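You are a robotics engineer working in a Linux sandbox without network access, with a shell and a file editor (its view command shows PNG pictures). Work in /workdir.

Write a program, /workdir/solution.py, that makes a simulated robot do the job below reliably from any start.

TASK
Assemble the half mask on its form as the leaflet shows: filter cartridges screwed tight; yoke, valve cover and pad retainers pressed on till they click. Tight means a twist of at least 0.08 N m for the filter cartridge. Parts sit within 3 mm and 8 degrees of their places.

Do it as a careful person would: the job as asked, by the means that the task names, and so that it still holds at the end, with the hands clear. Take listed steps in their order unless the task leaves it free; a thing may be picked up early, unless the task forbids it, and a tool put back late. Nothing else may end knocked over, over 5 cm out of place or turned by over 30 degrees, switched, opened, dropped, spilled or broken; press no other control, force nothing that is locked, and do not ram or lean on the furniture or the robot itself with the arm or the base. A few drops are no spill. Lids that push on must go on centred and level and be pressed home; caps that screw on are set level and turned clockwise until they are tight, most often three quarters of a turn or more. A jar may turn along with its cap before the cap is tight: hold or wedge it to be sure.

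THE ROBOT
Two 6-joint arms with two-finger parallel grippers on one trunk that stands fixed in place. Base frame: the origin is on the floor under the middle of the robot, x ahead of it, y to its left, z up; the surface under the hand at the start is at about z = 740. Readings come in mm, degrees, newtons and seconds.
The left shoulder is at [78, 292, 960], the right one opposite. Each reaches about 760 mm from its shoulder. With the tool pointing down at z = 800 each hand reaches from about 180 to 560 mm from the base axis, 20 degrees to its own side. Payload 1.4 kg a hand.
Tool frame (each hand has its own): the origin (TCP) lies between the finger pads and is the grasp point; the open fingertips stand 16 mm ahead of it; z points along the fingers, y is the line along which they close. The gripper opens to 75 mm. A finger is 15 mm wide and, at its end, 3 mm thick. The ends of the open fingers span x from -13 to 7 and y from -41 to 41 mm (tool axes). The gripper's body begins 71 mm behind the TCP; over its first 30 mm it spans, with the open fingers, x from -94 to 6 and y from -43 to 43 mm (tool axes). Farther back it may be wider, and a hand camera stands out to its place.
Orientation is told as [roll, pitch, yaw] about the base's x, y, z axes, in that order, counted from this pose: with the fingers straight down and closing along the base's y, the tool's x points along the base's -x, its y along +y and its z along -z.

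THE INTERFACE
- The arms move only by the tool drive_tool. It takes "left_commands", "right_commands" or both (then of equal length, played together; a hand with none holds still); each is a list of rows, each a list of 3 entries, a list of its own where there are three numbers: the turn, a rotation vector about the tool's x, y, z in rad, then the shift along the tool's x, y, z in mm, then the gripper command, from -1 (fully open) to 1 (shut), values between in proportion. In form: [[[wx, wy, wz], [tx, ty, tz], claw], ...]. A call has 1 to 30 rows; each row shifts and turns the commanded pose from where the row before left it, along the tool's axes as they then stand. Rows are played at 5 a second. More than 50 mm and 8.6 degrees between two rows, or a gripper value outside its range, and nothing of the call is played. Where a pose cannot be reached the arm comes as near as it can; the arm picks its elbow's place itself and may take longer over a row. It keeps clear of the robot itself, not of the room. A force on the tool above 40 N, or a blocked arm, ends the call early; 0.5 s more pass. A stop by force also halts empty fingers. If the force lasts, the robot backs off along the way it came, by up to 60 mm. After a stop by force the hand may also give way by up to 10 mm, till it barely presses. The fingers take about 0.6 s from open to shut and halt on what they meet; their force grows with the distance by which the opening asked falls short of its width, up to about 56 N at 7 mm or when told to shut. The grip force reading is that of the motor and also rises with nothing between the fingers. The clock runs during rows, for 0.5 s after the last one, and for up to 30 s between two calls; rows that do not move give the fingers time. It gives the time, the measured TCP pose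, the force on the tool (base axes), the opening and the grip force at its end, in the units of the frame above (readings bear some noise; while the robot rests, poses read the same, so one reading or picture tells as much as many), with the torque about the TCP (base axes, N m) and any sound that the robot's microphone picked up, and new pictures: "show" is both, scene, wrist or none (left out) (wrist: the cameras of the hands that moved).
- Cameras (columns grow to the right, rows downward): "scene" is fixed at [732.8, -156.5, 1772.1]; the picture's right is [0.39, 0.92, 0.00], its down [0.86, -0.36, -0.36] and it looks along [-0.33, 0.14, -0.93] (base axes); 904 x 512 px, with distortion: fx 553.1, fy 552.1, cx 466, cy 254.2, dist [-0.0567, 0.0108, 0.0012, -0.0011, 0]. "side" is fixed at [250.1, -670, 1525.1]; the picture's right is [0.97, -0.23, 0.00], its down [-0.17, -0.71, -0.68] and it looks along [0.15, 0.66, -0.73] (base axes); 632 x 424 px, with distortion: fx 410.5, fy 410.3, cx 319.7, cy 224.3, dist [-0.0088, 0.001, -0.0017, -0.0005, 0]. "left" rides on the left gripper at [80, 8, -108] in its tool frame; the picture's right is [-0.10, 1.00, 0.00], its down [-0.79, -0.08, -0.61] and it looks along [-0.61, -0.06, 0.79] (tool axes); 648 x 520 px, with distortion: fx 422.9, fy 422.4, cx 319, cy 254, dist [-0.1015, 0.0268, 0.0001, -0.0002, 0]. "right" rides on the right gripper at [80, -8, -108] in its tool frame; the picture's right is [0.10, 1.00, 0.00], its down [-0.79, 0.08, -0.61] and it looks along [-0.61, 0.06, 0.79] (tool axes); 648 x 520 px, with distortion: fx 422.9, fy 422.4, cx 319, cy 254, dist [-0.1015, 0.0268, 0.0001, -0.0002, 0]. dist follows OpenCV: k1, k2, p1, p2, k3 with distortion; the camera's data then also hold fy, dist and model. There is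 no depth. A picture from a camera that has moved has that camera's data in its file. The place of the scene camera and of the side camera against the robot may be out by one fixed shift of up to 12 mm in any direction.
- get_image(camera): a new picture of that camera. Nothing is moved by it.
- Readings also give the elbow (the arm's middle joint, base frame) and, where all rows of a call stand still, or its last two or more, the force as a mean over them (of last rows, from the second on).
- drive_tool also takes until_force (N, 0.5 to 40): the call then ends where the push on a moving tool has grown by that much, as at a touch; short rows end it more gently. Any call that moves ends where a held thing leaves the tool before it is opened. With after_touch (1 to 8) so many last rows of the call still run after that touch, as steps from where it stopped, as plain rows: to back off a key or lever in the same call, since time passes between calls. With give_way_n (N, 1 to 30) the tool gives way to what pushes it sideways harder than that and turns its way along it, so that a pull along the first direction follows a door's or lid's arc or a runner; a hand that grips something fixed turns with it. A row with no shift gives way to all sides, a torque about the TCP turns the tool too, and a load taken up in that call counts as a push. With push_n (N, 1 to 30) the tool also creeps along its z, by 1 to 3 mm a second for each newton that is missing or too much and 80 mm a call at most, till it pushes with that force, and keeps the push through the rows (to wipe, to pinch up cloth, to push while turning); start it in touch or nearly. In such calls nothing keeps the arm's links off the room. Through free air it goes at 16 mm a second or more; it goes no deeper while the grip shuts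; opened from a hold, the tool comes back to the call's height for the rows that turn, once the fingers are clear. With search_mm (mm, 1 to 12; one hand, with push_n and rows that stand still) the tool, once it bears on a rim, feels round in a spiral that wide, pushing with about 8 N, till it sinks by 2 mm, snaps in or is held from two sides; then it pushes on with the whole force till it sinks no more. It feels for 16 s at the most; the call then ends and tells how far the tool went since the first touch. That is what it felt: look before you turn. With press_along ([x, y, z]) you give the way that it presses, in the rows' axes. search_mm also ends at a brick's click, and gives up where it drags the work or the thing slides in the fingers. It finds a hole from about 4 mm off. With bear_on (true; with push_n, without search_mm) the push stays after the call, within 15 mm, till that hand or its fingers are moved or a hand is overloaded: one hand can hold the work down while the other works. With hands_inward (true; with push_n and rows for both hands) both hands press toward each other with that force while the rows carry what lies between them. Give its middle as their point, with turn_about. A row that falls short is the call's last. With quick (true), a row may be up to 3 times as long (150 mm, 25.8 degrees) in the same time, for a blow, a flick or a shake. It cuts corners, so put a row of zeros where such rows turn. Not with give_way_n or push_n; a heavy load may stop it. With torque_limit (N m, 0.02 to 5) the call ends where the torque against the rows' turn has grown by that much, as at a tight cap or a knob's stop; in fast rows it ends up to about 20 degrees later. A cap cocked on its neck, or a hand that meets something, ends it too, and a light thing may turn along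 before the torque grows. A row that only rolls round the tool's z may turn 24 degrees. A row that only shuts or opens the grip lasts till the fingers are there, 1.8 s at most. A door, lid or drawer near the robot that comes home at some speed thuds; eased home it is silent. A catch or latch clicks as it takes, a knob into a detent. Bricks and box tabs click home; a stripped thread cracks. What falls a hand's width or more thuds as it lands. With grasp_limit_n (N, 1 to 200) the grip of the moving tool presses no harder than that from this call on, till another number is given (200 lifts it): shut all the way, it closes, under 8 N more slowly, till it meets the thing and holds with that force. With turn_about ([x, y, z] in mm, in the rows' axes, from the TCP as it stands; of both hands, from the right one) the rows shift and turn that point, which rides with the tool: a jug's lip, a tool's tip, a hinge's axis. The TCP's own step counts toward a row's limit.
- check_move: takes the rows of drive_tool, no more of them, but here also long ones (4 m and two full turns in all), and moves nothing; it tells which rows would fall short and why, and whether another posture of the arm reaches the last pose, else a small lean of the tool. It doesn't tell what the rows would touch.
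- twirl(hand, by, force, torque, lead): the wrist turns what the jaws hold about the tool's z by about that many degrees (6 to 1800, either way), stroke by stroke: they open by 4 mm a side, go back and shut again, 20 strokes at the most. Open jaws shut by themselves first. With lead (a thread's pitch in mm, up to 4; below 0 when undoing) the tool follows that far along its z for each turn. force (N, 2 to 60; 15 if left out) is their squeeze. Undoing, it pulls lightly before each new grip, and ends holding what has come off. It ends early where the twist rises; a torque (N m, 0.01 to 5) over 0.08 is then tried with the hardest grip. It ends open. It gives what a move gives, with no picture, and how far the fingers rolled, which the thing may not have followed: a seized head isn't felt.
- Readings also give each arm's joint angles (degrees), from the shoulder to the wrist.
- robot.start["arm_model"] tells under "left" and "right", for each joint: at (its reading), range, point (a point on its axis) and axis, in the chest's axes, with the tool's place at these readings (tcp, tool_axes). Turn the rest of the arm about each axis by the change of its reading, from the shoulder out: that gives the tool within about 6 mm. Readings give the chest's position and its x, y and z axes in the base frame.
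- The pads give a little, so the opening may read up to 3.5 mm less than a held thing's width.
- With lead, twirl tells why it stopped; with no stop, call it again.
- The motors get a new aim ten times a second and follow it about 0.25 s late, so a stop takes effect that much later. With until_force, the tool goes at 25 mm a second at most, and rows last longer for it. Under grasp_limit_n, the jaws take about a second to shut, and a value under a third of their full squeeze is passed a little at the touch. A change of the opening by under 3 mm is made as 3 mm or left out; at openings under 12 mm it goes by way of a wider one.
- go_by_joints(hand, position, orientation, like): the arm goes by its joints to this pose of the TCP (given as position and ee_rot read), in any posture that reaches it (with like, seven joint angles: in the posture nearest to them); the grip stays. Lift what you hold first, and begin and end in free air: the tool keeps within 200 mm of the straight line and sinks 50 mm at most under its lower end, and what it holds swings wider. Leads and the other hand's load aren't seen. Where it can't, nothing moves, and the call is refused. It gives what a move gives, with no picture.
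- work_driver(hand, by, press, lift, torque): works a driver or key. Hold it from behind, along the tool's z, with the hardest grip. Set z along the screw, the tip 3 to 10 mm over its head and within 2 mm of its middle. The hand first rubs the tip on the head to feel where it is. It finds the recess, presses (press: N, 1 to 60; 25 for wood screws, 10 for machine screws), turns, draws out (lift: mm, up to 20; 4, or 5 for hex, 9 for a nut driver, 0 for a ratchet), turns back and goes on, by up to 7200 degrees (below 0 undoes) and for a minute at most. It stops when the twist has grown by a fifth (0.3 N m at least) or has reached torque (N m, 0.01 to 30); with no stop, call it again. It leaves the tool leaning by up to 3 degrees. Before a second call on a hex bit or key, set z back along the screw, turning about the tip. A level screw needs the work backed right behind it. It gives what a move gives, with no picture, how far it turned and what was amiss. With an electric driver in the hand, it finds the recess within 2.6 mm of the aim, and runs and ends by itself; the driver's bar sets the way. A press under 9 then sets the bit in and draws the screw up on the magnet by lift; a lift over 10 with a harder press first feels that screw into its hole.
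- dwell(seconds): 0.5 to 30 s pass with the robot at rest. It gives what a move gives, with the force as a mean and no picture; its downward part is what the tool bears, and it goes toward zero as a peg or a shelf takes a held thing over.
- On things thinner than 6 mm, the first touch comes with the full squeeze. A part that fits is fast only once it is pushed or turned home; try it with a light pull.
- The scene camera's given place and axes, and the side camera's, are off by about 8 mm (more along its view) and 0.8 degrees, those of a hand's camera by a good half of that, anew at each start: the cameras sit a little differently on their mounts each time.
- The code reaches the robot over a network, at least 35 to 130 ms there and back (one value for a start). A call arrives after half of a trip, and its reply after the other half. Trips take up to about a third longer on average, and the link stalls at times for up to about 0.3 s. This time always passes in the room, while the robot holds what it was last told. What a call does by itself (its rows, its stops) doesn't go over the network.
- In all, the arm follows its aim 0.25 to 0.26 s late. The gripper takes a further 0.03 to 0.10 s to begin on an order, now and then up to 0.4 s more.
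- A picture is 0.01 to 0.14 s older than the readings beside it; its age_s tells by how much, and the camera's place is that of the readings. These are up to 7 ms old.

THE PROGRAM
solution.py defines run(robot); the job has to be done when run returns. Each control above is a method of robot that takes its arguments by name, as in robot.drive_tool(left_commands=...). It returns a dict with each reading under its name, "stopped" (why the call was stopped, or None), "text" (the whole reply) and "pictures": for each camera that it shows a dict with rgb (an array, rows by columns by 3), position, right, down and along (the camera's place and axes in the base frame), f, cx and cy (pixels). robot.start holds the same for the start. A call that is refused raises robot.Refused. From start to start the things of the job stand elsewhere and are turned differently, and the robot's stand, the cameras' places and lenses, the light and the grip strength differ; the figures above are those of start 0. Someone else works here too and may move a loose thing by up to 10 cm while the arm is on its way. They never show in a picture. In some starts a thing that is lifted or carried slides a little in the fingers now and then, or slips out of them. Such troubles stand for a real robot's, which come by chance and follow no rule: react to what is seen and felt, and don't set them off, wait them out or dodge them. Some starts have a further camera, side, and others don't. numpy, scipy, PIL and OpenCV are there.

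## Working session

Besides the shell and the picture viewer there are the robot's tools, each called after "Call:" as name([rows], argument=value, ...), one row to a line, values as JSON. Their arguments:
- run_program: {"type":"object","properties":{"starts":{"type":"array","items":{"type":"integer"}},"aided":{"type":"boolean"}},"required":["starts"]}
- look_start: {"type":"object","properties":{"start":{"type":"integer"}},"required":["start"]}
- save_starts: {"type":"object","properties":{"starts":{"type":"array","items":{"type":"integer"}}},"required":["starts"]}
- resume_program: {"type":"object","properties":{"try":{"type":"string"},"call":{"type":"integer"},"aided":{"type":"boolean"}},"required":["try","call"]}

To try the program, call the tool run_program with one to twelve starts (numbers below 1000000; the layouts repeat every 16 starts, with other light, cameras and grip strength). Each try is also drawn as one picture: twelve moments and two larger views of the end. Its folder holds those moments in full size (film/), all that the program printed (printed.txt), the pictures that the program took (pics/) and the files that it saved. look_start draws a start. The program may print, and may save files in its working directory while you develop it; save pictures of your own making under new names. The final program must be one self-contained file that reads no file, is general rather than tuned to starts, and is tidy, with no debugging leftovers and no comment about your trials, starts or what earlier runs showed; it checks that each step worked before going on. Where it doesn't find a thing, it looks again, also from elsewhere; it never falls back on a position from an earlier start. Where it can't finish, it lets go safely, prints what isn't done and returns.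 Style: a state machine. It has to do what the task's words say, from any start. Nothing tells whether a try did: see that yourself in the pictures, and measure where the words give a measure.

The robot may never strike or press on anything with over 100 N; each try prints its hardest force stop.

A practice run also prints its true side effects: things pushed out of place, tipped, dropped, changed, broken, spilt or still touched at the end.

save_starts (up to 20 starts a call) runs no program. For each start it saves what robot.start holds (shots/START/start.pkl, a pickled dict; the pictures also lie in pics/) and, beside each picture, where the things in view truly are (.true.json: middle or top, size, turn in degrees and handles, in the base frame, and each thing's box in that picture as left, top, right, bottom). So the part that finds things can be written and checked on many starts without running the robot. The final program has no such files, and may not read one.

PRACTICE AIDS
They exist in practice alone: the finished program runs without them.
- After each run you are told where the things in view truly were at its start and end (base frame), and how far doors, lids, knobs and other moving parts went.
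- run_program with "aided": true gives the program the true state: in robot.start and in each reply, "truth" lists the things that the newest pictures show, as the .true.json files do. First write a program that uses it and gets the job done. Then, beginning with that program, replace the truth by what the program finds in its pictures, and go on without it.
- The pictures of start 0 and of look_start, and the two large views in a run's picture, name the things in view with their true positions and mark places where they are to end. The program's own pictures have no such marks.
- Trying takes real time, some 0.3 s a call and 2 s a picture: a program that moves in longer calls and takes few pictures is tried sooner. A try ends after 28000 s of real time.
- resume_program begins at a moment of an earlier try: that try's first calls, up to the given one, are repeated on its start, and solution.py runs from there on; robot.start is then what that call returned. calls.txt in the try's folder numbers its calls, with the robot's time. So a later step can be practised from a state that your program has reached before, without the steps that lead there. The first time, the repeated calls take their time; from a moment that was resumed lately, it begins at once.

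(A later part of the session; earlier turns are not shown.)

```bash
cd /workdir/dev; ls -la src src_v1; wc -l src/*.py; cat build.sh
```

```text
src:
total 108
drwxr-xr-x 2 agent agent  4096 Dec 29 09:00 .
drwxr-xr-x 4 agent agent  4096 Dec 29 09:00 ..
-rw-r--r-- 1 agent agent  1733 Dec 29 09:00 s10_math.py
-rw-r--r-- 1 agent agent  6758 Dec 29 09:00 s20_shape.py
-rw-r--r-- 1 agent agent  6974 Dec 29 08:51 s25_parts.py
-rw-r--r-- 1 agent agent 10621 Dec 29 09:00 s30_fit.py
-rw-r--r-- 1 agent agent  2802 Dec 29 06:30 s40_kinematics.py
-rw-r--r-- 1 agent agent  3364 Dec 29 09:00 s50_map.py
-rw-r--r-- 1 agent agent  6674 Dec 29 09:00 s55_things.py
-rw-r--r-- 1 agent agent  9971 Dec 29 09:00 s60_arm.py
-rw-r--r-- 1 agent agent  8649 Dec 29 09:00 s65_search.py
-rw-r--r-- 1 agent agent 13262 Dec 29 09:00 s70_bench.py
-rw-r--r-- 1 agent agent  7023 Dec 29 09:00 s80_plan.py
-rw-r--r-- 1 agent agent  1007 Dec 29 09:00 s90_job.py

src_v1:
total 92
drwxr-xr-x 2 agent agent  4096 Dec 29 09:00 .
drwxr-xr-x 4 agent agent  4096 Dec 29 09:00 ..
-rw-r--r-- 1 agent agent  1641 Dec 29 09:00 s10_math.py
-rw-r--r-- 1 agent agent  6910 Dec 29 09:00 s20_shape.py
-rw-r--r-- 1 agent agent  6974 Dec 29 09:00 s25_parts.py
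-rw-r--r-- 1 agent agent 10644 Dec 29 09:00 s30_fit.py
-rw-r--r-- 1 agent agent  2802 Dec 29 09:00 s40_kinematics.py
-rw-r--r-- 1 agent agent  2695 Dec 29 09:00 s50_map.py
-rw-r--r-- 1 agent agent  6595 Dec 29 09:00 s55_things.py
-rw-r--r-- 1 agent agent  9779 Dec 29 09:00 s60_arm.py
-rw-r--r-- 1 agent agent  7871 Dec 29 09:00 s65_search.py
-rw-r--r-- 1 agent agent  9870 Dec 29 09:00 s70_bench.py
-rw-r--r-- 1 agent agent  1565 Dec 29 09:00 s80_plan.py
   85 src/s10_math.py
  129 src/s20_shape.py
  165 src/s25_parts.py
  187 src/s30_fit.py
   54 src/s40_kinematics.py
   72 src/s50_map.py
  121 src/s55_things.py
  207 src/s60_arm.py
  152 src/s65_search.py
  238 src/s70_bench.py
  127 src/s80_plan.py
   19 src/s90_job.py
 1556 total
#!/bin/bash
# usage: build.sh extra.py ...   (concatenates src + extras)
cd /workdir/dev; cat src/s*.py "$@" > ../solution.py; python -c "import ast;ast.parse(open('/workdir/solution.py').read())"
```

```bash
cd /workdir/dev; cat src/s10_math.py src/s20_shape.py src/s25_parts.py
```

```text
import collections
import enum
import itertools

import cv2
import numpy as np
from scipy import ndimage
from scipy.spatial.transform import Rotation

# ---------------------------------------------------------------- rigid poses (4 x 4, mm)

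X, Y, Z = np.eye(3)
DOWN = np.diag([-1.0, 1.0, -1.0])
DEG = np.pi / 180


def unit(v):
    return v / (np.linalg.norm(v, axis=-1, keepdims=True) + 1e-12)


def rot(vector):
    return cv2.Rodrigues(np.array(vector, float))[0]


def rotvec(matrix):
    return Rotation.from_matrix(matrix[:3, :3]).as_rotvec()


def pose(at=(0, 0, 0), turn=np.eye(3)):
    T = np.eye(4)
    T[:3, :3], T[:3, 3] = turn, at
    return T


def upright(at, yaw=0.0):
    return pose(at, rot(Z * yaw * DEG))


def inv(T):
    return pose(-T[:3, :3].T @ T[:3, 3], T[:3, :3].T)


def apply(T, points):
    return np.asarray(points, float) @ T[:3, :3].T + T[:3, 3]


def moved(T, shift):
    return pose(T[:3, 3] + shift, T[:3, :3])


def turned(T, vector, about):
    R = rot(vector)
    return pose(about + R @ (T[:3, 3] - about), R @ T[:3, :3])


def yaw_of(T):
    return np.arctan2(T[1, 0] - T[0, 1], T[0, 0] + T[1, 1]) / DEG


def bearing_of(v):
    return np.arctan2(v[1], v[0]) / DEG


def lean_of(T):
    return np.arccos(np.clip(T[2, 2], -1, 1)) / DEG


def wrap(angle, period=360.0):
    return (angle + period / 2) % period - period / 2


def skew(v):
    return np.array([[0, -v[2], v[1]], [v[2], 0, -v[0]], [-v[1], v[0], 0]])


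def nearest_rotation(matrix):
    u, _, vt = np.linalg.svd(matrix)
    return u @ vt


def swing(a, b):
    """Rotation vector of the shortest turn from direction a to direction b."""
    axis = np.cross(a, b)
    return unit(axis) * np.arctan2(np.linalg.norm(axis), a @ b)


# ---------------------------------------------------------------- edge models

# How the colour changes on leaving a material across its outline (weights on R, G, B).
HUES = {
    "any": (0, 0, 0),
    "dark": (0.33, 0.33, 0.33),
    "light": (-0.33, -0.33, -0.33),
    "yellow": (-0.4, -0.3, 0.9),
    "orange": (-0.9, 0.3, 0.5),
    "blue": (1.1, 0.0, -0.9),
    "teal": (1.3, -0.3, -0.9),
    "magenta": (-0.5, 1.1, -0.3),
    "wood": (-0.9, 0.1, 0.7),
    "grey": (-1.0, 2.0, -1.0),
}
HUE_NAMES = list(HUES)
HUE_WEIGHTS = np.array(list(HUES.values()), np.float32)


class Shape:
    """A rigid body as sharp edges, curved surfaces (for outlines) and solids (for hiding)."""

    def __init__(self):
        self.edges, self.surfaces, self.solids = [], [], []

    def edge(self, points, tangents, face_a, face_b, hue, out=None, weight=1.0):
        """An edge between two faces; with `out` its hue holds even where both faces show."""
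        painted = out is not None
        columns = [points, tangents, face_a, face_b, out if painted else np.add(face_a, face_b)]
        columns = [np.broadcast_to(np.asarray(c, float), np.shape(points)) for c in columns]
        self.edges.append((np.stack(columns, 1), HUE_NAMES.index(hue), painted, weight))

    def ring(self, radius, z, face_a, face_b, hue, at=(0, 0), out=None, weight=1.0):
        """A level circle; its faces and `out` are given as (radial, upward) directions."""
        angle = np.linspace(0, 2 * np.pi, max(12, int(radius * 3.2)), endpoint=False)
        radial = np.c_[np.cos(angle), np.sin(angle), 0 * angle]
        a, b, out = [d and unit(radial * d[0] + Z * d[1]) for d in (face_a, face_b, out)]
        self.edge(radial * radius + (*at, z), np.cross(Z, radial), a, b, hue, out, weight)

    def line(self, start, end, face_a, face_b, hue, out=None, weight=1.0, step=1.8):
        start, end = np.array(start, float), np.array(end, float)
        n = max(2, int(np.linalg.norm(end - start) / step))
        points = start + (end - start) * (np.arange(n)[:, None] + 0.75) / (n + 0.5)
        self.edge(points, unit(end - start), face_a, face_b, hue, out, weight)

    def surface(self, grid, hue, weight=1.0):
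        """A smooth surface as closed rings, from the bottom up, each anticlockwise."""
        around = np.roll(grid, -1, 1) - np.roll(grid, 1, 1)
        normals = unit(np.cross(around, np.gradient(grid, axis=0)))
        self.surfaces.append((grid, normals, HUE_NAMES.index(hue), weight))

    def wall(self, radius, z0, z1, hue, at=(0, 0), weight=1.0):
        angle = np.linspace(0, 2 * np.pi, 72, endpoint=False)
        heights = np.linspace(z0 + 0.6, z1 - 0.6, max(2, int((z1 - z0) / 1.6)))
        x, y = at[0] + radius * np.cos(angle), at[1] + radius * np.sin(angle)
        self.surface(np.array([np.c_[x, y, 0 * x + z] for z in heights]), hue, weight)

    def tube(self, outer, z0, z1, at=(0, 0), inner=0.0):
        def inside(p):
            r = np.hypot(p[..., 0] - at[0], p[..., 1] - at[1])
            return (r < outer - 0.25) & (r >= inner + 0.25 * (inner > 0)) & (p[..., 2] > z0 + 0.25) & (p[..., 2] < z1 - 0.25)
        self.solids.append(inside)

    def block(self, low, high):
        low, high = np.add(low, 0.25), np.add(high, -0.25)
        self.solids.append(lambda p: ((p > low) & (p < high)).all(-1))

    def box(self, low, high, hue, weight=1.0, step=1.8, solid=True):
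        ends = np.array([low, high], float)
        for k in range(3):
            i, j = (k + 1) % 3, (k + 2) % 3
            for a, b in itertools.product((0, 1), repeat=2):
                line = ends.copy()
                line[:, i], line[:, j] = ends[a, i], ends[b, j]
                faces = np.eye(3)[i] * (2 * a - 1), np.eye(3)[j] * (2 * b - 1)
                self.line(*line, *faces, hue, weight=weight, step=step)
        if solid:
            self.block(low, high)

    def squashed(self, along, share):
        """This shape, shrunk to `share` of its size along a direction."""
        shape, M = Shape(), np.eye(3) + (share - 1) * np.outer(along, along)
        back = np.linalg.inv(M)
        shape.solids = [lambda p, inside=inside: inside(p @ back) for inside in self.solids]
        shape.edges = [(np.concatenate([data[:, :1] @ M, unit(data[:, 1:2] @ M), unit(data[:, 2:] @ back)], 1), *rest) for data, *rest in self.edges]
        shape.surfaces = [(grid @ M, unit(normals @ back), *rest) for grid, normals, *rest in self.surfaces]
        return shape

    def hides(self, points, eye, reach=np.geomspace(0.7, 130, 44)):
        """Which of the points this shape hides from the eye (with a negative reach: lies behind)."""
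        samples = points[:, None] + unit(eye - points)[:, None] * reach[:, None]
        hidden = np.zeros(len(points), bool)
        for inside in self.solids:
            hidden[~hidden] = inside(samples[~hidden]).any(1)
        return hidden

    def seen_from(self, eye):
        """Visible edge points: places, outward normals across the view, hues and weights."""
        found = []
        for data, hue, painted, weight in self.edges:
            point, tangent, face_a, face_b, out = data.transpose(1, 0, 2)
            view = unit(eye - point)
            a, b = (face_a * view).sum(1), (face_b * view).sum(1)
            normal = np.cross(tangent, view)
            keep = (np.maximum(a, b) > 0.03) & (np.linalg.norm(normal, axis=1) > 0.15)
            normal = unit(normal) * np.sign((normal * out).sum(1))[:, None]
            outline = painted | (np.minimum(a, b) < 0)
            weights = weight * np.where(outline, 1.0, (0.25 if hue else 0.5) * (np.minimum(a, b) > 0.15))
            if hue and not painted:
                backed = outline & self.hides(point + 0.7 * normal, eye, -np.geomspace(1.5, 90, 24))
                outline, weights = outline & ~backed, np.where(backed, 0.3, 1.0) * weights
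            keep &= weights > 0
            found.append((point[keep], normal[keep], (hue * outline)[keep], weights[keep]))
        for grid, normals, hue, weight in self.surfaces:
            facing = (normals * (eye - grid)).sum(-1)
            for axis in (0, 1):
                after = np.roll(facing, -1, axis)
                crossing = facing * after < 0
                if axis == 0:
                    crossing[-1] = False
                share = (facing[crossing] / (facing - after)[crossing])[:, None]
                point, normal = [v[crossing] * (1 - share) + np.roll(v, -1, axis)[crossing] * share for v in (grid, normals)]
                n = len(point)
                found.append((point, unit(normal), np.full(n, hue), np.full(n, weight)))
        columns = [np.concatenate(c) for c in zip(*found)]
        shown = ~self.hides(columns[0], eye)
        return [c[shown] for c in columns]



# ---------------------------------------------------------------- the parts (origin under the middle, mm)

PORTS = {"left": (2.0, 40.0), "right": (2.0, -40.0), "chin": (-40.0, 0.0)}
LUG = (41.0, 0.0)
PLATE = np.array([95.0, 85.0, 10.0])
UPSLOPE = np.array([0.485, 0.0, 0.875])


def egg(length, width):
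    t = np.linspace(0, 2 * np.pi, 96, endpoint=False)
    return np.c_[length * np.cos(t), width * np.sin(t) * (1 - 0.258 * np.cos(t))]


def loft(shape, base, scales, heights):
    """Adds a solid whose sections are scaled copies of `base`, and gives its rings."""
    angles, radii = np.arctan2(base[:, 1], base[:, 0]), np.hypot(*base.T)

    def inside(p):
        limit = np.interp(np.arctan2(p[..., 1], p[..., 0]), angles, radii, period=2 * np.pi)
        return np.hypot(p[..., 0], p[..., 1]) < limit * np.interp(p[..., 2] + 0.5, heights, scales, left=0, right=0) - 0.6

    shape.solids.append(inside)
    return np.array([np.c_[base * k, np.full(len(base), z)] for k, z in zip(scales, heights)])


def dome(shape, base, foot, height, squareness):
    t = np.linspace(0, 1.45, 16)
    return loft(shape, base, np.cos(t) ** squareness[0], foot + height * np.sin(t) ** squareness[1])


def seam(shape, ring, hue, out):
    tangents = unit(np.roll(ring, -1, 0) - np.roll(ring, 1, 0))
    face = unit(np.cross(tangents, Z) + 0.12 * Z)
    shape.edge(ring, tangents, face, face, hue, out)


def facepiece_shape():
    shape, base, u = Shape(), egg(67.2, 57.16), np.linspace(0, 1, 14)
    skirt = loft(shape, base, 1 - 0.111 * u + 0.11 * u * (1 - u), 41.1 * u)
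    shape.surface(skirt[1:], "teal")
    seam(shape, skirt[-1], "teal", Z)
    shape.surface(dome(shape, 0.889 * base, 41.1, 14.3, (0.3, 1.15)), "any", weight=0.4)
    for at in PORTS.values():
        shape.tube(19, 30, 58.6, at)
        shape.tube(15, 40, 62.8, at)
        shape.tube(15, 40, 66.6, at, inner=11.25)
        shape.ring(9.48, 62.8, (0, 1), (0, 1), "dark", at, out=(1, 0))
        shape.ring(11.25, 67, (0, 1), (-1, 0), "dark", at, out=(1, 0))
        shape.ring(14.86, 66.5, (0, 1), (1, 0), "any", at)
        shape.ring(18.98, 58.6, (0, 1), (1, 0), "any", at)
        shape.wall(15.36, 62, 66, "any", at)
        shape.wall(18.98, 46, 58.6, "any", at)
        for (along, across), end, side in itertools.product(((X, Y), (Y, X)), (-1, 1), (-1, 1)):
            middle = np.array([*at, 63.0]) + across * side * 1.24
            shape.line(middle + along * end * 2.3, middle + along * end * 9, Z, Z, "dark", out=-across * side)
    shape.box((LUG[0] - 3.26, -7.73, 45), (LUG[0] + 3.26, 7.73, 62.1), "any", weight=1.5)
    return shape


def form_shape():
    shape = Shape()
    shape.box((-94.8, -85, 0.6), (94.8, 85, PLATE[2]), "dark", step=4)
    rings = dome(shape, egg(61.8, 51.4) + (0.6, 0), PLATE[2], 35.5, (0.39, 0.73))
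    shape.surface(rings, "wood")
    seam(shape, rings[0], "wood", -Z)
    return shape


def leaflet_shape():
    """A card that leans back from its lower edge."""
    shape, face = Shape(), np.cross(UPSLOPE, Y)
    shape.line(-210 * Y, 210 * Y, face, face, "grey", out=-UPSLOPE, step=6)
    for side in (-Y, Y):
        shape.line(210 * side, 210 * side + 200 * UPSLOPE, face, face, "any", out=side, step=6)
    return shape


def valve_shape(hue):
    shape = Shape()
    shape.tube(10.5, 0, 0.9)
    shape.tube(4.4, 0, 15.2)
    shape.ring(10.5, 0, (1, 0), (0, -1), hue)
    shape.ring(10.5, 0.9, (1, 0), (0, 1), hue)
    shape.wall(4.5, 3, 14.6, "any")
    shape.ring(4.2, 15.2, (1, 0), (0, 1), "any")
    return shape


def can_shape(radius, height, bevel, hue, rings=()):
    shape = Shape()
    shape.tube(radius, 0, height - bevel)
    shape.wall(radius, 0, height - 2 * bevel, hue)
    shape.ring(radius, 0, (1, 0), (0, -1), hue)
    shape.ring(radius - bevel, height - bevel, (1, 0), (0, 1), hue)
    for inner in rings:
        shape.ring(inner, height, (0, 1), (0, 1), "any", out=(1, 0), weight=0.5)
    return shape


def cartridge_shape():
    shape = Shape()
    shape.tube(18, 0, 11)
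    shape.tube(26.2, 10.3, 32)
    shape.tube(28.5, 25, 30)
    shape.tube(26.2, 10.3, 35.7, inner=23)
    shape.ring(20.95, 32, (0, 1), (0, 1), "dark", out=(1, 0))
    shape.ring(23, 36, (0, 1), (-1, 0), "dark", out=(1, 0))
    shape.ring(26.1, 35.6, (0, 1), (1, 0), "any")
    shape.ring(28.9, 30.7, (0, 1), (1, 0), "grey", weight=0.4)
    shape.ring(26.2, 12.4, (1, 0), (1, 0), "magenta", out=(0, -1))
    shape.ring(26.2, 23.2, (1, 0), (1, 0), "magenta", out=(0, 1))
    shape.wall(26.25, 12.4, 23.2, "magenta")
    shape.ring(26.5, 10.3, (1, 0), (0, -1), "any", weight=0.5)
    shape.ring(18, 0, (1, 0), (0, -1), "any", weight=0.4)
    return shape


def yoke_shape():
    shape = Shape()
    for middle, half, hole, foot in ((0, (12.1, 7.33), (8.4, 3.76), 0), (-41, (5, 9.92), (1.94, 6.95), 2.3), (41, (5, 9.92), (1.94, 6.95), 2.3)):
        low, high = (middle - half[0], -half[1], foot), (middle + half[0], half[1], 12.05)
        shape.box(low, high, "dark")
        corners = [np.array([middle + i * hole[0], j * hole[1], 12.05]) for i, j in ((-1, -1), (1, -1), (1, 1), (-1, 1))]
        for a, b in zip(corners, corners[1:] + corners[:1]):
            inward = np.cross(Z, unit(b - a))
            shape.line(a, b, Z, inward, "light", out=inward, weight=0.7)
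    for end, side, (z, face) in itertools.product((-1, 1), (-1, 1), ((2.7, -Z), (12.0, Z))):
        shape.line((12.1 * end, 5.74 * side, z), (36 * end, 5.74 * side, z), side * Y, face, "dark")
    shape.block((-37, -5.74, 2.7), (37, 5.74, 12))
    return shape


# ---------------------------------------------------------------- the hand (tool frame, mm)

SIDE = {"left": 1.0, "right": -1.0}
TIP = np.array([7.0, 0.0, 16.0])


def camera_mount(hand):
    s = SIDE[hand]
    axes = [[-0.0976 * s, 0.9952, 0], [-0.7869, -0.0772 * s, -0.6123], [-0.6093, -0.06 * s, 0.7906]]
    return pose((79.95, 7.9 * s, -107.4), nearest_rotation(np.transpose(axes)))


def finger_corners(width, side):
    """A finger's corners: outer edge from the base to the tip, then the pad's far edge back to the base."""
    corners = np.array([[7, 24.1, -60], [7.08, 24.08, -51], [7, 7.39, -10.66], [7, 2.69, 16],
                        [7, -0.2, 16], [-6.4, -0.14, 16], [-62.15, 2.26, -50], [-70, 3, -60], [7, 2.7, -60]])
    corners[:, 1] = side * (width / 2 + corners[:, 1])
    return corners


def fingers_shape(hand, width):
    """The outline of the open fingers, by which a hand's camera finds its own place."""
    shape = Shape()
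    for side in (-1, 1):
        c = finger_corners(width, side)
        for a, b, share, out in ((2, 1, 0.8, Y), (3, 2, 1, Y), (4, 5, 1, -Y), (5, 6, 0.6, -Y)):
            shape.line(c[a], c[a] + share * (c[b] - c[a]), X, X, "dark", out=out * side, step=1.2)
        shape.line(c[3], c[4], X, X, "dark", out=Z)
    carrier = [(6.5, SIDE[hand] * (width / 2 - inward), -62.08) for inward in (33, 20)]
    shape.line(*carrier, X, X, "dark", out=Z, step=1.2)
    return shape
```

```bash
cd /workdir/dev; cat src/s30_fit.py src/s40_kinematics.py src/s50_map.py src/s55_things.py
```

```text
# ---------------------------------------------------------------- pictures and model fitting

class Picture:
    """One picture with its camera; `pose` is the camera's given place in the base frame."""

    def __init__(self, data):
        self.rgb = cv2.GaussianBlur(data["rgb"].astype(np.float32), (0, 0), 0.6)
        self.focal = np.array([data["f"], data.get("fy", data["f"])], float)
        self.centre = np.array([data["cx"], data["cy"]], float)
        self.dist = np.array(data.get("dist", np.zeros(5)), float)
        self.pose = pose(data["position"], nearest_rotation(np.array([data["right"], data["down"], data["along"]], float).T))
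        self.size = np.array(self.rgb.shape[1::-1])
        self.blocked = np.zeros(self.rgb.shape[:2], np.uint8)
        self.tool = None

    def project(self, points):
        """Pixels of points in the camera's frame."""
        k1, k2, p1, p2, k3 = self.dist
        x, y = (np.clip(points[..., i] / np.maximum(points[..., 2], 1.0), -3, 3) for i in (0, 1))
        r2 = x * x + y * y
        bend = np.minimum(r2, 1.5)
        radial = 1 + bend * (k1 + bend * (k2 + bend * k3))
        u = x * radial + 2 * p1 * x * y + p2 * (r2 + 2 * x * x)
        v = y * radial + 2 * p2 * x * y + p1 * (r2 + 2 * y * y)
        return np.stack([u, v], -1) * self.focal + self.centre

    def rays(self, pixels):
        matrix = np.array([[self.focal[0], 0, self.centre[0]], [0, self.focal[1], self.centre[1]], [0, 0, 1]])
        flat = cv2.undistortPoints(np.array(pixels, float).reshape(-1, 1, 2), matrix, self.dist)[:, 0]
        return np.c_[flat, np.ones(len(flat))]

    def sample(self, pixels, image=None):
        pixels = pixels.astype(np.float32)
        return cv2.remap(self.rgb if image is None else image, pixels[..., 0], pixels[..., 1],
                         cv2.INTER_LINEAR, borderMode=cv2.BORDER_REPLICATE)

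    def mask_hand(self, eye, width):
        """Mark what the hand covers; `eye` is the camera's pose in the tool frame."""
        self.tool, patches = eye, [[(6.5, y, z) for y, z in ((-75, -62), (75, -62), (75, -105), (-75, -105))]]
        for side in (-1, 1):
            corners = finger_corners(width, side)
            patches += [corners[[0, 1, 2, 3, 4, 8]], corners[4:], corners[:8]]
        for corners in patches:
            border = np.concatenate([np.linspace(a, b, 8) for a, b in zip(corners, np.roll(corners, -1, 0))])
            cv2.fillPoly(self.blocked, [np.rint(self.project(apply(inv(eye), border))).astype(np.int32)], 1)
        self.blocked = cv2.dilate(self.blocked, np.ones((7, 7), np.uint8))

    def mask_balls(self, balls):
        """Mark what spheres (x, y, z, radius; base frame) cover."""
        seen = apply(inv(self.pose), balls[:, :3])
        for (u, v), (x, y, z), radius in zip(self.project(seen), seen, balls[:, 3]):
            if z > radius:
                cv2.circle(self.blocked, (int(u), int(v)), int(radius * self.focal[0] / z * np.sqrt(np.hypot(np.hypot(x, y), z) / z)), 1, -1)

    def shows(self, points):
        """Which points (camera frame) lie in the picture and are not behind the hand."""
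        pixels = self.project(points)
        inside = ((pixels > 3) & (pixels < self.size - 4)).all(-1) & (points[..., 2] > 20)
        u, v = np.moveaxis(np.clip(pixels, 0, self.size - 1).astype(int), -1, 0)
        in_front = self.tool is not None and apply(self.tool, points)[..., 0] > TIP[0] + 3
        return inside & ((self.blocked[v, u] == 0) | in_front)


class Outline:
    """The edge points of a shape at pose T (camera frame) that a picture should show."""

    def __init__(self, picture, shape, T, hiders=(), most=900):
        points, normals, hues, weights = shape.seen_from(inv(T)[:3, 3])
        seen = apply(T, points)
        pixels = picture.project(seen)
        keep = picture.shows(seen)
        for other, place in hiders:
            back = inv(place)
            keep[keep] = ~other.hides(apply(back, seen[keep]), back[:3, 3], np.arange(1.0, 150, 2.0))
        keep = np.flatnonzero(keep)
        keep = keep[np.linspace(0, len(keep) - 1, min(most, len(keep))).astype(int)]
        self.points, self.pixels, self.hues, self.weights = (v[keep] for v in (points, pixels, hues, weights))
        seen, normals = seen[keep], normals[keep] @ T[:3, :3].T
        along = unit(picture.project(seen + 0.1 * unit(np.cross(normals, seen))) - self.pixels)
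        across = along[:, ::-1] * (1, -1)
        self.across = across * np.sign((across * (picture.project(seen + 0.1 * normals) - self.pixels)).sum(1))[:, None]
        self.along = along


def contrast(slope, level, hues):
    """Edge strength (about 0 to 1) from colour slopes across an edge and the local brightness."""
    weights = HUE_WEIGHTS[hues].reshape((len(hues),) + (1,) * (slope.ndim - 2) + (3,))
    plain = 0.5 * np.sqrt((slope ** 2).mean(-1))
    strength = np.where(weights.any(-1), (slope * weights).sum(-1), plain)
    return strength, np.clip(np.tanh(strength / (0.06 * (level + 25))), 0, 1)


def edge_candidates(picture, outline, reach, count=4):
    """For each outline point the best few edges across it: offsets (px) and strengths."""
    steps = np.arange(-reach - 1, reach + 1.01, 0.5)
    line = outline.pixels[:, None] + outline.across[:, None] * steps[:, None]
    colour = sum(picture.sample(line + outline.along[:, None] * t) for t in (-1.3, 0, 1.3)) / 3
    level = ndimage.uniform_filter1d(colour.mean(-1), 9, axis=1)[:, 1:-1]
    raw, strength = contrast(colour[:, 2:] - colour[:, :-2], level, outline.hues)
    before, here, after = raw[:, :-2], raw[:, 1:-1], raw[:, 2:]
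    strength = strength[:, 1:-1] * ((here > before) & (here >= after))
    offsets = steps[2:-2] + 0.25 * (after - before) / np.maximum(2 * here - before - after, 1e-3) * (strength > 0)
    best = np.argsort(-strength * np.exp(-0.5 * (offsets / reach) ** 2), axis=1)[:, :count]
    return np.take_along_axis(offsets, best, 1), np.take_along_axis(strength, best, 1)


def best_shift(picture, outline, reach):
    """The picture shift (px) that lays an outline best on the edges, and its score."""
    stride = 2 if reach > 12 else 1
    smooth = cv2.GaussianBlur(picture.rgb, (0, 0), 0.6 * stride)
    slopes = np.dstack([cv2.Sobel(smooth, cv2.CV_32F, *d, scale=1 / 8) for d in ((1, 0), (0, 1))] + [smooth.mean(-1)])
    slopes[picture.blocked > 0, :6] = 0
    grid = np.arange(-reach, reach + 1, stride)
    shifts = np.stack(np.meshgrid(grid, grid), -1).reshape(-1, 2)
    pick = np.linspace(0, len(outline.pixels) - 1, min(260, len(outline.pixels))).astype(int)
    u, v = np.moveaxis(np.clip(np.rint(outline.pixels[pick, None]).astype(int) + shifts, 0, picture.size - 1), -1, 0)
    local, across = slopes[v, u], outline.across[pick, None, :].astype(np.float32)
    slope = local[..., :3] * across[..., :1] + local[..., 3:6] * across[..., 1:]
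    sideways = np.abs(local[..., :3] * across[..., 1:] - local[..., 3:6] * across[..., :1]).mean(-1)
    straight = 1 / (1 + (2 * sideways / (np.abs(slope).mean(-1) + 0.5)) ** 2)
    weights = outline.weights[pick] * np.where(outline.hues[pick] > 0, 1.0, 0.5)
    scores = weights @ (contrast(slope, local[..., 6], outline.hues[pick])[1] * straight) / weights.sum()
    scores *= 1 - 0.1 * (shifts ** 2).sum(1) / reach ** 2
    return shifts[scores.argmax()], scores.max()


def spread(T, shift=(0, 0, 0), turn=(0, 0, 0), camera_shift=0.0, camera_turn=0.0):
    """Covariance of a pose T (camera frame): its own play (mm, degrees, own axes) and the camera's."""
    own = np.kron(np.eye(2), T[:3, :3]) * np.r_[np.multiply(turn, np.ones(3)) * DEG, np.multiply(shift, np.ones(3))]
    camera = np.block([[np.eye(3) * camera_turn * DEG, np.zeros((3, 3))],
                       [-skew(T[:3, 3]) * camera_turn * DEG, np.eye(3) * camera_shift]])
    return own @ own.T + camera @ camera.T + np.diag([1e-8] * 3 + [1e-4] * 3)


def difference(T, T0):
    return np.r_[rotvec(T[:3, :3] @ T0[:3, :3].T), T[:3, 3] - T0[:3, 3]]


def stepped(T, step):
    return pose(T[:3, 3] + step[3:], rot(step[:3]) @ T[:3, :3])


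def pixel_jacobian(picture, T, points):
    seen = apply(T, points)
    flat = np.stack([picture.project(seen + 0.05 * e) - picture.project(seen - 0.05 * e) for e in np.eye(3)], -1) * 10
    return np.concatenate([np.cross((seen - T[:3, 3])[:, None], flat), flat], -1)


class Fit:
    """A shape laid on a picture: pose T in the camera's frame, its covariance, and how well it fits."""

    def __init__(self, picture, shape, guess, covariance, search=0, hiders=(), start=None, reaches=(7, 4, 3)):
        self.T, self.covariance, self.score, self.count = guess if start is None else start, covariance, 0.0, 0
        prior = np.linalg.inv(covariance)
        if search:
            outline = Outline(picture, shape, self.T, hiders)
            if len(outline.points) < 12:
                return
            shift, _ = best_shift(picture, outline, search)
            J = pixel_jacobian(picture, self.T, outline.points).reshape(-1, 6)
            weight = 2.0 / len(outline.points)
            self.T = stepped(self.T, np.linalg.solve(weight * J.T @ J + prior, weight * J.T @ np.tile(shift, len(J) // 2)))
        for reach in reaches:
            outline = Outline(picture, shape, self.T, hiders)
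            if len(outline.points) < 12:
                self.score = 0.0
                return
            offsets, strengths = edge_candidates(picture, outline, reach)
            J = (pixel_jacobian(picture, self.T, outline.points) * outline.across[..., None]).sum(1)
            error, step = difference(self.T, guess), np.zeros(6)
            for width in np.geomspace(reach * 0.45, max(0.6, reach * 0.2), 7):
                miss = offsets - (J @ step)[:, None]
                belief = strengths ** 2 * np.exp(-0.5 * (miss / width) ** 2)
                belief /= belief.sum(1, keepdims=True) + 0.06
                weight = outline.weights * belief.sum(1) / (6 * width ** 2)
                pull = outline.weights * (belief * miss).sum(1) / (6 * width ** 2)
                information = (J.T * weight) @ J + prior
                step += np.linalg.solve(information, J.T @ pull - prior @ (error + step))
            self.T = stepped(self.T, step)
        miss = offsets - (J @ step)[:, None]
        self.hits = (np.minimum(strengths * 2.5, 1) * np.exp(-0.5 * (miss / 0.9) ** 2)).max(1)
        self.outline, self.count = outline, len(self.hits)
        self.score = float(np.average(self.hits, weights=outline.weights))
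        self.covariance = np.linalg.inv(information)
        self.surprise = float(np.sqrt((error + step) @ prior @ (error + step)))



# ---------------------------------------------------------------- arm geometry

LIMITS = np.array([[-148, 173], [-88, 118], [31, 175], [-88, 88], [2, 178], [-118, 118]], float)
STIFFNESS = np.array([80.0, 80, 80, 10, 10, 10])  # N m / rad
UPPER_ARM, FOREARM, ELBOW_OFFSET, WRIST, HAND, TCP_OFFSET = 264.0, 245.0, 60.0, 73.9, 166.4, 44.0


def waist(hand):
    return np.array([60.0, 300.0 * SIDE[hand], 960.0])


def chain(hand, q):
    """Tool pose at joint angles q (degrees), with each joint's axis and a point on it."""
    s, (a, b, c, d, e, f) = SIDE[hand], np.multiply(q, DEG)
    out, normal = np.array([np.cos(a), -s * np.sin(a), 0]), np.array([s * np.sin(a), np.cos(a), 0])

    def link(angle):
        return out * np.sin(angle) + Z * np.cos(angle)

    shoulder = waist(hand) + 20 * out
    elbow = shoulder + UPPER_ARM * link(b)
    wrist = elbow + FOREARM * link(b + c) + ELBOW_OFFSET * link(b + c - np.pi / 2)
    ahead, back = link(b + c + d), link(b + c + d + np.pi / 2)
    palm = wrist + WRIST * ahead
    z = ahead * np.sin(e) - s * normal * np.cos(e)
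    x = back * np.cos(f) - s * np.cross(z, back) * np.sin(f)
    T = pose(palm + HAND * z + TCP_OFFSET * x, np.c_[x, np.cross(z, x), z])
    return T, np.array([-s * Z, normal, normal, normal, -s * back, -s * z]), np.array([waist(hand), shoulder, elbow, wrist, palm, palm])


def joints_for(hand, T):
    """Joint angles for tool poses (any leading shape); NaN where the arm is too short."""
    s, x, z = SIDE[hand], T[..., :3, 0], T[..., :3, 2]
    palm = T[..., :3, 3] - TCP_OFFSET * x - HAND * z - waist(hand)
    bearing = np.arctan2(palm[..., 1], palm[..., 0])
    out = np.stack([np.cos(bearing), np.sin(bearing), 0 * bearing], -1)
    tilt = np.arctan2((z * out).sum(-1), -z[..., 2])
    sideways = np.arcsin(np.clip(z[..., 1] * out[..., 0] - z[..., 0] * out[..., 1], -1, 1))
    r, h = np.hypot(palm[..., 0], palm[..., 1]) - WRIST * np.sin(tilt) - 20, palm[..., 2] + WRIST * np.cos(tilt)
    lower = np.hypot(FOREARM, ELBOW_OFFSET)
    cosine = (r * r + h * h - UPPER_ARM ** 2 - lower ** 2) / (2 * UPPER_ARM * lower)
    bend = np.where(cosine < 1, np.arccos(np.clip(cosine, -1, 1)), np.nan)
    shoulder = np.arctan2(r, h) - np.arctan2(lower * np.sin(bend), UPPER_ARM + lower * np.cos(bend))
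    elbow = bend + np.arctan2(ELBOW_OFFSET, FOREARM)
    back = -out * np.cos(tilt)[..., None] - Z * np.sin(tilt)[..., None]
    roll = np.arctan2((np.cross(back, x) * z).sum(-1), (back * x).sum(-1))
    return np.stack([-s * bearing, shoulder, elbow, np.pi - tilt - shoulder - elbow, np.pi / 2 + s * sideways, -s * roll], -1) / DEG


def slack(q):
    """Degrees to the nearest joint limit; negative where a pose is out of reach."""
    return np.nan_to_num(np.minimum(q - LIMITS[:, 0], LIMITS[:, 1] - q), nan=-99).min(-1)


# ---------------------------------------------------------------- what is known about the room and the arms

class Map:
    """A Kalman filter over the arms' joint offsets, the table's height, the scene camera's error and the places of standing things."""

    OFFSETS = {"left": slice(0, 6), "right": slice(6, 12)}
    SCENE = slice(13, 19)
    SAG = np.array([0, 0.12, 0.04, 1.0, 0.8, 0]) / 100
    PLAY = np.array([0.2, 0.14, 0.14, 0.2, 0.2, 0.25])

    def __init__(self):
        self.state = np.r_[np.tile([0, -1.0, 0, -0.2, 0, 0], 2), 740.0, np.zeros(6)]
        self.cover = np.diag(np.r_[np.tile([1.0, 1.2, 1.3, 1.8, 1.6, 2.2], 2), 2.5, np.repeat((0.7 * DEG, 9), 3)] ** 2)

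    @property
    def table(self):
        return self.state[12]

    def joint_error(self, hand, q):
        """True minus read joint angles: fixed offsets, and the sag under the hand's weight."""
        T, axes, points = chain(hand, q)
        levers = (axes * np.cross(apply(T, (-35, 0, -120)) - points, -Z)).sum(1)
        return self.state[self.OFFSETS[hand]] + self.SAG * levers

    def add(self):
        """Room for one more thing: x, y, height over the table, yaw."""
        self.state, self.cover = np.pad(self.state, (0, 4)), np.pad(self.cover, (0, 4))
        return slice(len(self.state) - 4, len(self.state))

    def put(self, slot, T, doubt):
        self.state[slot] = (*T[:2, 3], T[2, 3] - self.table, yaw_of(T))
        self.cover[slot], self.cover[:, slot] = 0, 0
        self.cover[slot, slot] = np.diag(np.square(doubt))

    def tie_to_scene(self, slot, camera):
        """A place read from the scene camera's picture shares that camera's error."""
        ray = self.place(slot)[:3, 3] - camera[:3, 3]
        slopes = np.eye(len(self.state))
        slopes[slot, self.SCENE][:2] = (np.eye(3) - np.outer(ray, Z) / ray[2])[:2] @ np.c_[-skew(ray), np.eye(3)]
        self.cover = slopes @ self.cover @ slopes.T

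    def loosen(self, slot, doubt):
        self.cover[slot, slot] += np.diag(np.square(doubt))

    def place(self, slot):
        x, y, lift, yaw = self.state[slot]
        return upright((x, y, self.table + lift), yaw)

    def camera(self, view):
        """Where a hand's camera truly was for a picture."""
        return chain(view.hand, view.q + self.joint_error(view.hand, view.q))[0] @ view.tool

    def predict(self, view, slot):
        """A thing's pose in a hand camera's frame, its covariance, and its slopes against the state."""
        tool, axes, points = chain(view.hand, view.q + self.joint_error(view.hand, view.q))
        back, place = inv(tool @ view.tool), self.place(slot)
        R, T = back[:3, :3], back @ place
        H = np.zeros((6, len(self.state)))
        joints = -DEG * np.vstack([R @ axes.T, R @ np.cross(axes, place[:3, 3] - points).T])
        H[:, self.OFFSETS[view.hand]] = joints
        H[3:, 12] = R @ Z
        H[:, slot] = np.block([[np.zeros((3, 3)), DEG * R[:, 2:]], [R, np.zeros((3, 1))]])
        noise = (joints * self.PLAY) @ (joints * self.PLAY).T + spread(T, 0.3, (0.2, 0.2, 0.1), 0.5, 0.15)
        return T, H @ self.cover @ H.T + noise, H

    def learn(self, view, slot, fit):
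        T, S, H = self.predict(view, slot)
        gain = self.cover @ H.T @ np.linalg.inv(S)
        self.state += gain @ difference(fit.T, T)
        self.cover -= gain @ (S - fit.covariance) @ gain.T


# ---------------------------------------------------------------- things, grips and obstacles

def raised(T, height):
    return moved(T, Z * height)


def leaning(azimuth, tilt):
    """Tool axes that point `tilt` degrees off the vertical toward `azimuth` and close level."""
    return rot(Z * azimuth * DEG) @ rot(-Y * tilt * DEG) @ DOWN


class Kind:
    """A sort of part. `holds` are (x, y, width, azimuths, cost); the fingertips go `level` mm over its foot."""

    TILTS = np.arange(-25, 59, 3.0)
    AROUND = np.arange(-180, 180, 7.5)

    def __init__(self, name, shape, radius, height, width=0.0, level=0.0, squeeze=20.0, period=0.0, softness=0.0, weight=0.0, holds=None, lumps=None):
        self.name, self.shape, self.radius, self.height = name, shape, radius, height
        self.level, self.squeeze, self.period, self.softness, self.weight = level, squeeze, period, softness, weight
        self.lumps = np.array(lumps or [(0, 0, 0, 0, radius, height)], float)
        self.grips, self.tilts, self.widths, self.costs = map(np.array, zip(*[
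            (self.grip(x, y, azimuth, tilt), tilt, span, cost(azimuth))
            for x, y, span, azimuths, cost in holds or [(0, 0, width, self.AROUND, lambda azimuth: 0)]
            for azimuth in azimuths for tilt in self.TILTS]))

    def grip(self, x, y, azimuth, tilt):
        """The tool's pose in the part's frame, with the fingers' lowest corner just short of (x, y)."""
        R = leaning(azimuth, tilt)
        corner = TIP if tilt >= 0 else TIP - 13.4 * X
        short = np.clip((45 - tilt) / 10, 0, 5) if tilt >= 0 else -4.0
        return pose((x, y, self.level) - R @ corner - short * rot(Z * azimuth * DEG)[:, 0], R)

    def lumps_at(self, T):
        """Rounded boxes that stand for this part at a pose: x, y, yaw, half length, half width, radius, top."""
        middles = apply(T, np.c_[self.lumps[:, :2], self.lumps[:, 5]])
        return np.c_[middles[:, :2], np.full(len(middles), yaw_of(T)), self.lumps[:, 2:5], middles[:, 2]]


def port_hold(x, y):
    """Fingers on a port bear the facepiece best where they close along the line to its middle."""
    return x, y, 30.7, Kind.AROUND, lambda azimuth: 10 * abs(np.cos(np.arctan2(y, x) - azimuth * DEG)) ** 2


FORM = Kind("form", form_shape(), 128, 46, period=360, lumps=[(0, 0, *PLATE[:2], 0, 10), (-8, 0, 0, 0, 54, 46), (20, 0, 0, 0, 42, 46)])
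LEAFLET = Kind("leaflet", leaflet_shape(), 220, 260, period=360, lumps=[(12 * k + 80, 0, 80, 212, 0, 21.7 * (k + 1)) for k in range(12)])
FACEPIECE = Kind("facepiece", facepiece_shape(), 67, 67, level=61, squeeze=45, period=360, weight=0.7,
                 holds=[port_hold(*at) for at in PORTS.values()],
                 lumps=[(-8, 0, 0, 0, 60, 42), (20, 0, 0, 0, 47, 42), (-8, 0, 0, 0, 50, 56), (18, 0, 0, 0, 40, 56), (*LUG, 3.3, 7.7, 0, 62)]
                 + [(*at, 0, 0, radius, top) for at in PORTS.values() for radius, top in ((19, 58.6), (15.4, 67))])
YOKE = Kind("yoke", yoke_shape(), 47, 12, level=3.5, squeeze=35, period=180, lumps=[(0, 0, 46, 10, 0, 12)],
            holds=[(x * end, 0, width, (90 + 90 * end,), lambda azimuth, cost=cost: cost)
                   for end in (-1, 1) for x, width, cost in ((0, 14.7, 0), (24, 11.5, 4), (41, 19.8, 9))])
OUTLET = Kind("outlet valve", valve_shape("orange"), 10.5, 16, width=9, level=6, squeeze=20, softness=0.25)
INLET = Kind("inlet valve", valve_shape("yellow"), 10.5, 16, width=9, level=6, squeeze=20, softness=0.25)
COVER = Kind("valve cover", can_shape(19, 24.9, 0.3, "dark", (15.3,)), 19, 25, width=38, level=11, squeeze=25)
CARTRIDGE = Kind("cartridge", cartridge_shape(), 29, 36, width=57.5, level=20, squeeze=25, weight=0.5)
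PAD = Kind("dust pad", can_shape(22, 9.8, 0.4, "any"), 22, 10, width=44, level=4.5, squeeze=8, softness=0.35)
RETAINER = Kind("retainer", can_shape(29.5, 13.4, 0.2, "blue", (26.25, 13.7, 12.0)), 29.5, 13.5, width=59, level=4, squeeze=20)


class Thing:
    """One part: where it stands, and whether it is missing, loose, held or fixed."""

    def __init__(self, kind, room):
        self.kind, self.room, self.slot, self.state = kind, room, room.add(), "missing"

    def stands(self, T, doubt, lift=0.3, state="loose"):
        self.state = state
        self.room.put(self.slot, T if self.kind.period else pose(T[:3, 3]), (doubt, doubt, lift, 0.8 * doubt * bool(self.kind.period)))

    def loosen(self, doubt, lift=0.0):
        self.room.loosen(self.slot, (doubt, doubt, lift, 0.8 * doubt * bool(self.kind.period)))

    @property
    def place(self):
        return self.room.place(self.slot)

    @property
    def standing(self):
        return self.state in ("loose", "fixed")


def hand_points(hand, width):
    """Spheres (x, y, z, radius) on the hand's outside, in the tool frame."""
    points = []
    for side in (-1, 1):
        c = finger_corners(width, side)
        for a, b, n in ((4, 8, 6), (3, 2, 4), (2, 1, 4), (4, 5, 3), (5, 6, 8)):
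            points += [(*p, 0) for p in np.linspace(c[a], c[b], n)]
        points += [(x, side * y, z, 3) for x in (4, -44, -91) for y, z in ((max(width / 2 + 22, 40), -65), (45, -98))]
    points += [(x, y, -68, 3) for x in (4, -91) for y in (-20, 0, 20)]
    points += [(-44, 0, z, 38) for z in (-125, -166, -205)]
    points += [(x, 8 * SIDE[hand], -112, radius) for x, radius in ((20, 8), (40, 8), (60, 8), (83, 17))]
    return np.array(points, float)


def arm_balls(hand, q, width):
    """Spheres that cover a whole arm, in the base frame."""
    T, _, joints = chain(hand, q)
    links = [(*p, 50) for a, b in zip(joints[1:4], joints[2:5]) for p in np.linspace(a, b, 8)]
    return np.vstack([links, [(*joints[4], 90)], carried(T, hand_points(hand, width)) + (0, 0, 0, 20)])


def clearances(points, lumps):
    """Distance from spheres (any leading shape, by 4) to the nearest of the lumps."""
    x, y, yaw, length, breadth, radius, top = lumps.T.astype(np.float32)
    points = points.astype(np.float32)
    dx, dy, cos, sin = points[..., :1] - x, points[..., 1:2] - y, np.cos(yaw * DEG), np.sin(yaw * DEG)
    aside = np.hypot(np.maximum(np.abs(dx * cos + dy * sin) - length, 0), np.maximum(np.abs(dy * cos - dx * sin) - breadth, 0)) - radius
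    above = points[..., 2:3] - top
    distance = np.where((aside > 0) & (above > 0), np.hypot(aside, above), np.maximum(aside, above))
    return distance.min(-1) - points[..., 3]


def carried(poses, points):
    """Spheres given in the tool frame, at each of the tool's poses."""
    centres = points[:, :3] @ np.swapaxes(poses[..., :3, :3], -1, -2) + poses[..., None, :3, 3]
    return np.concatenate([centres, np.broadcast_to(points[:, 3:], centres.shape[:-1] + (1,))], -1)
```

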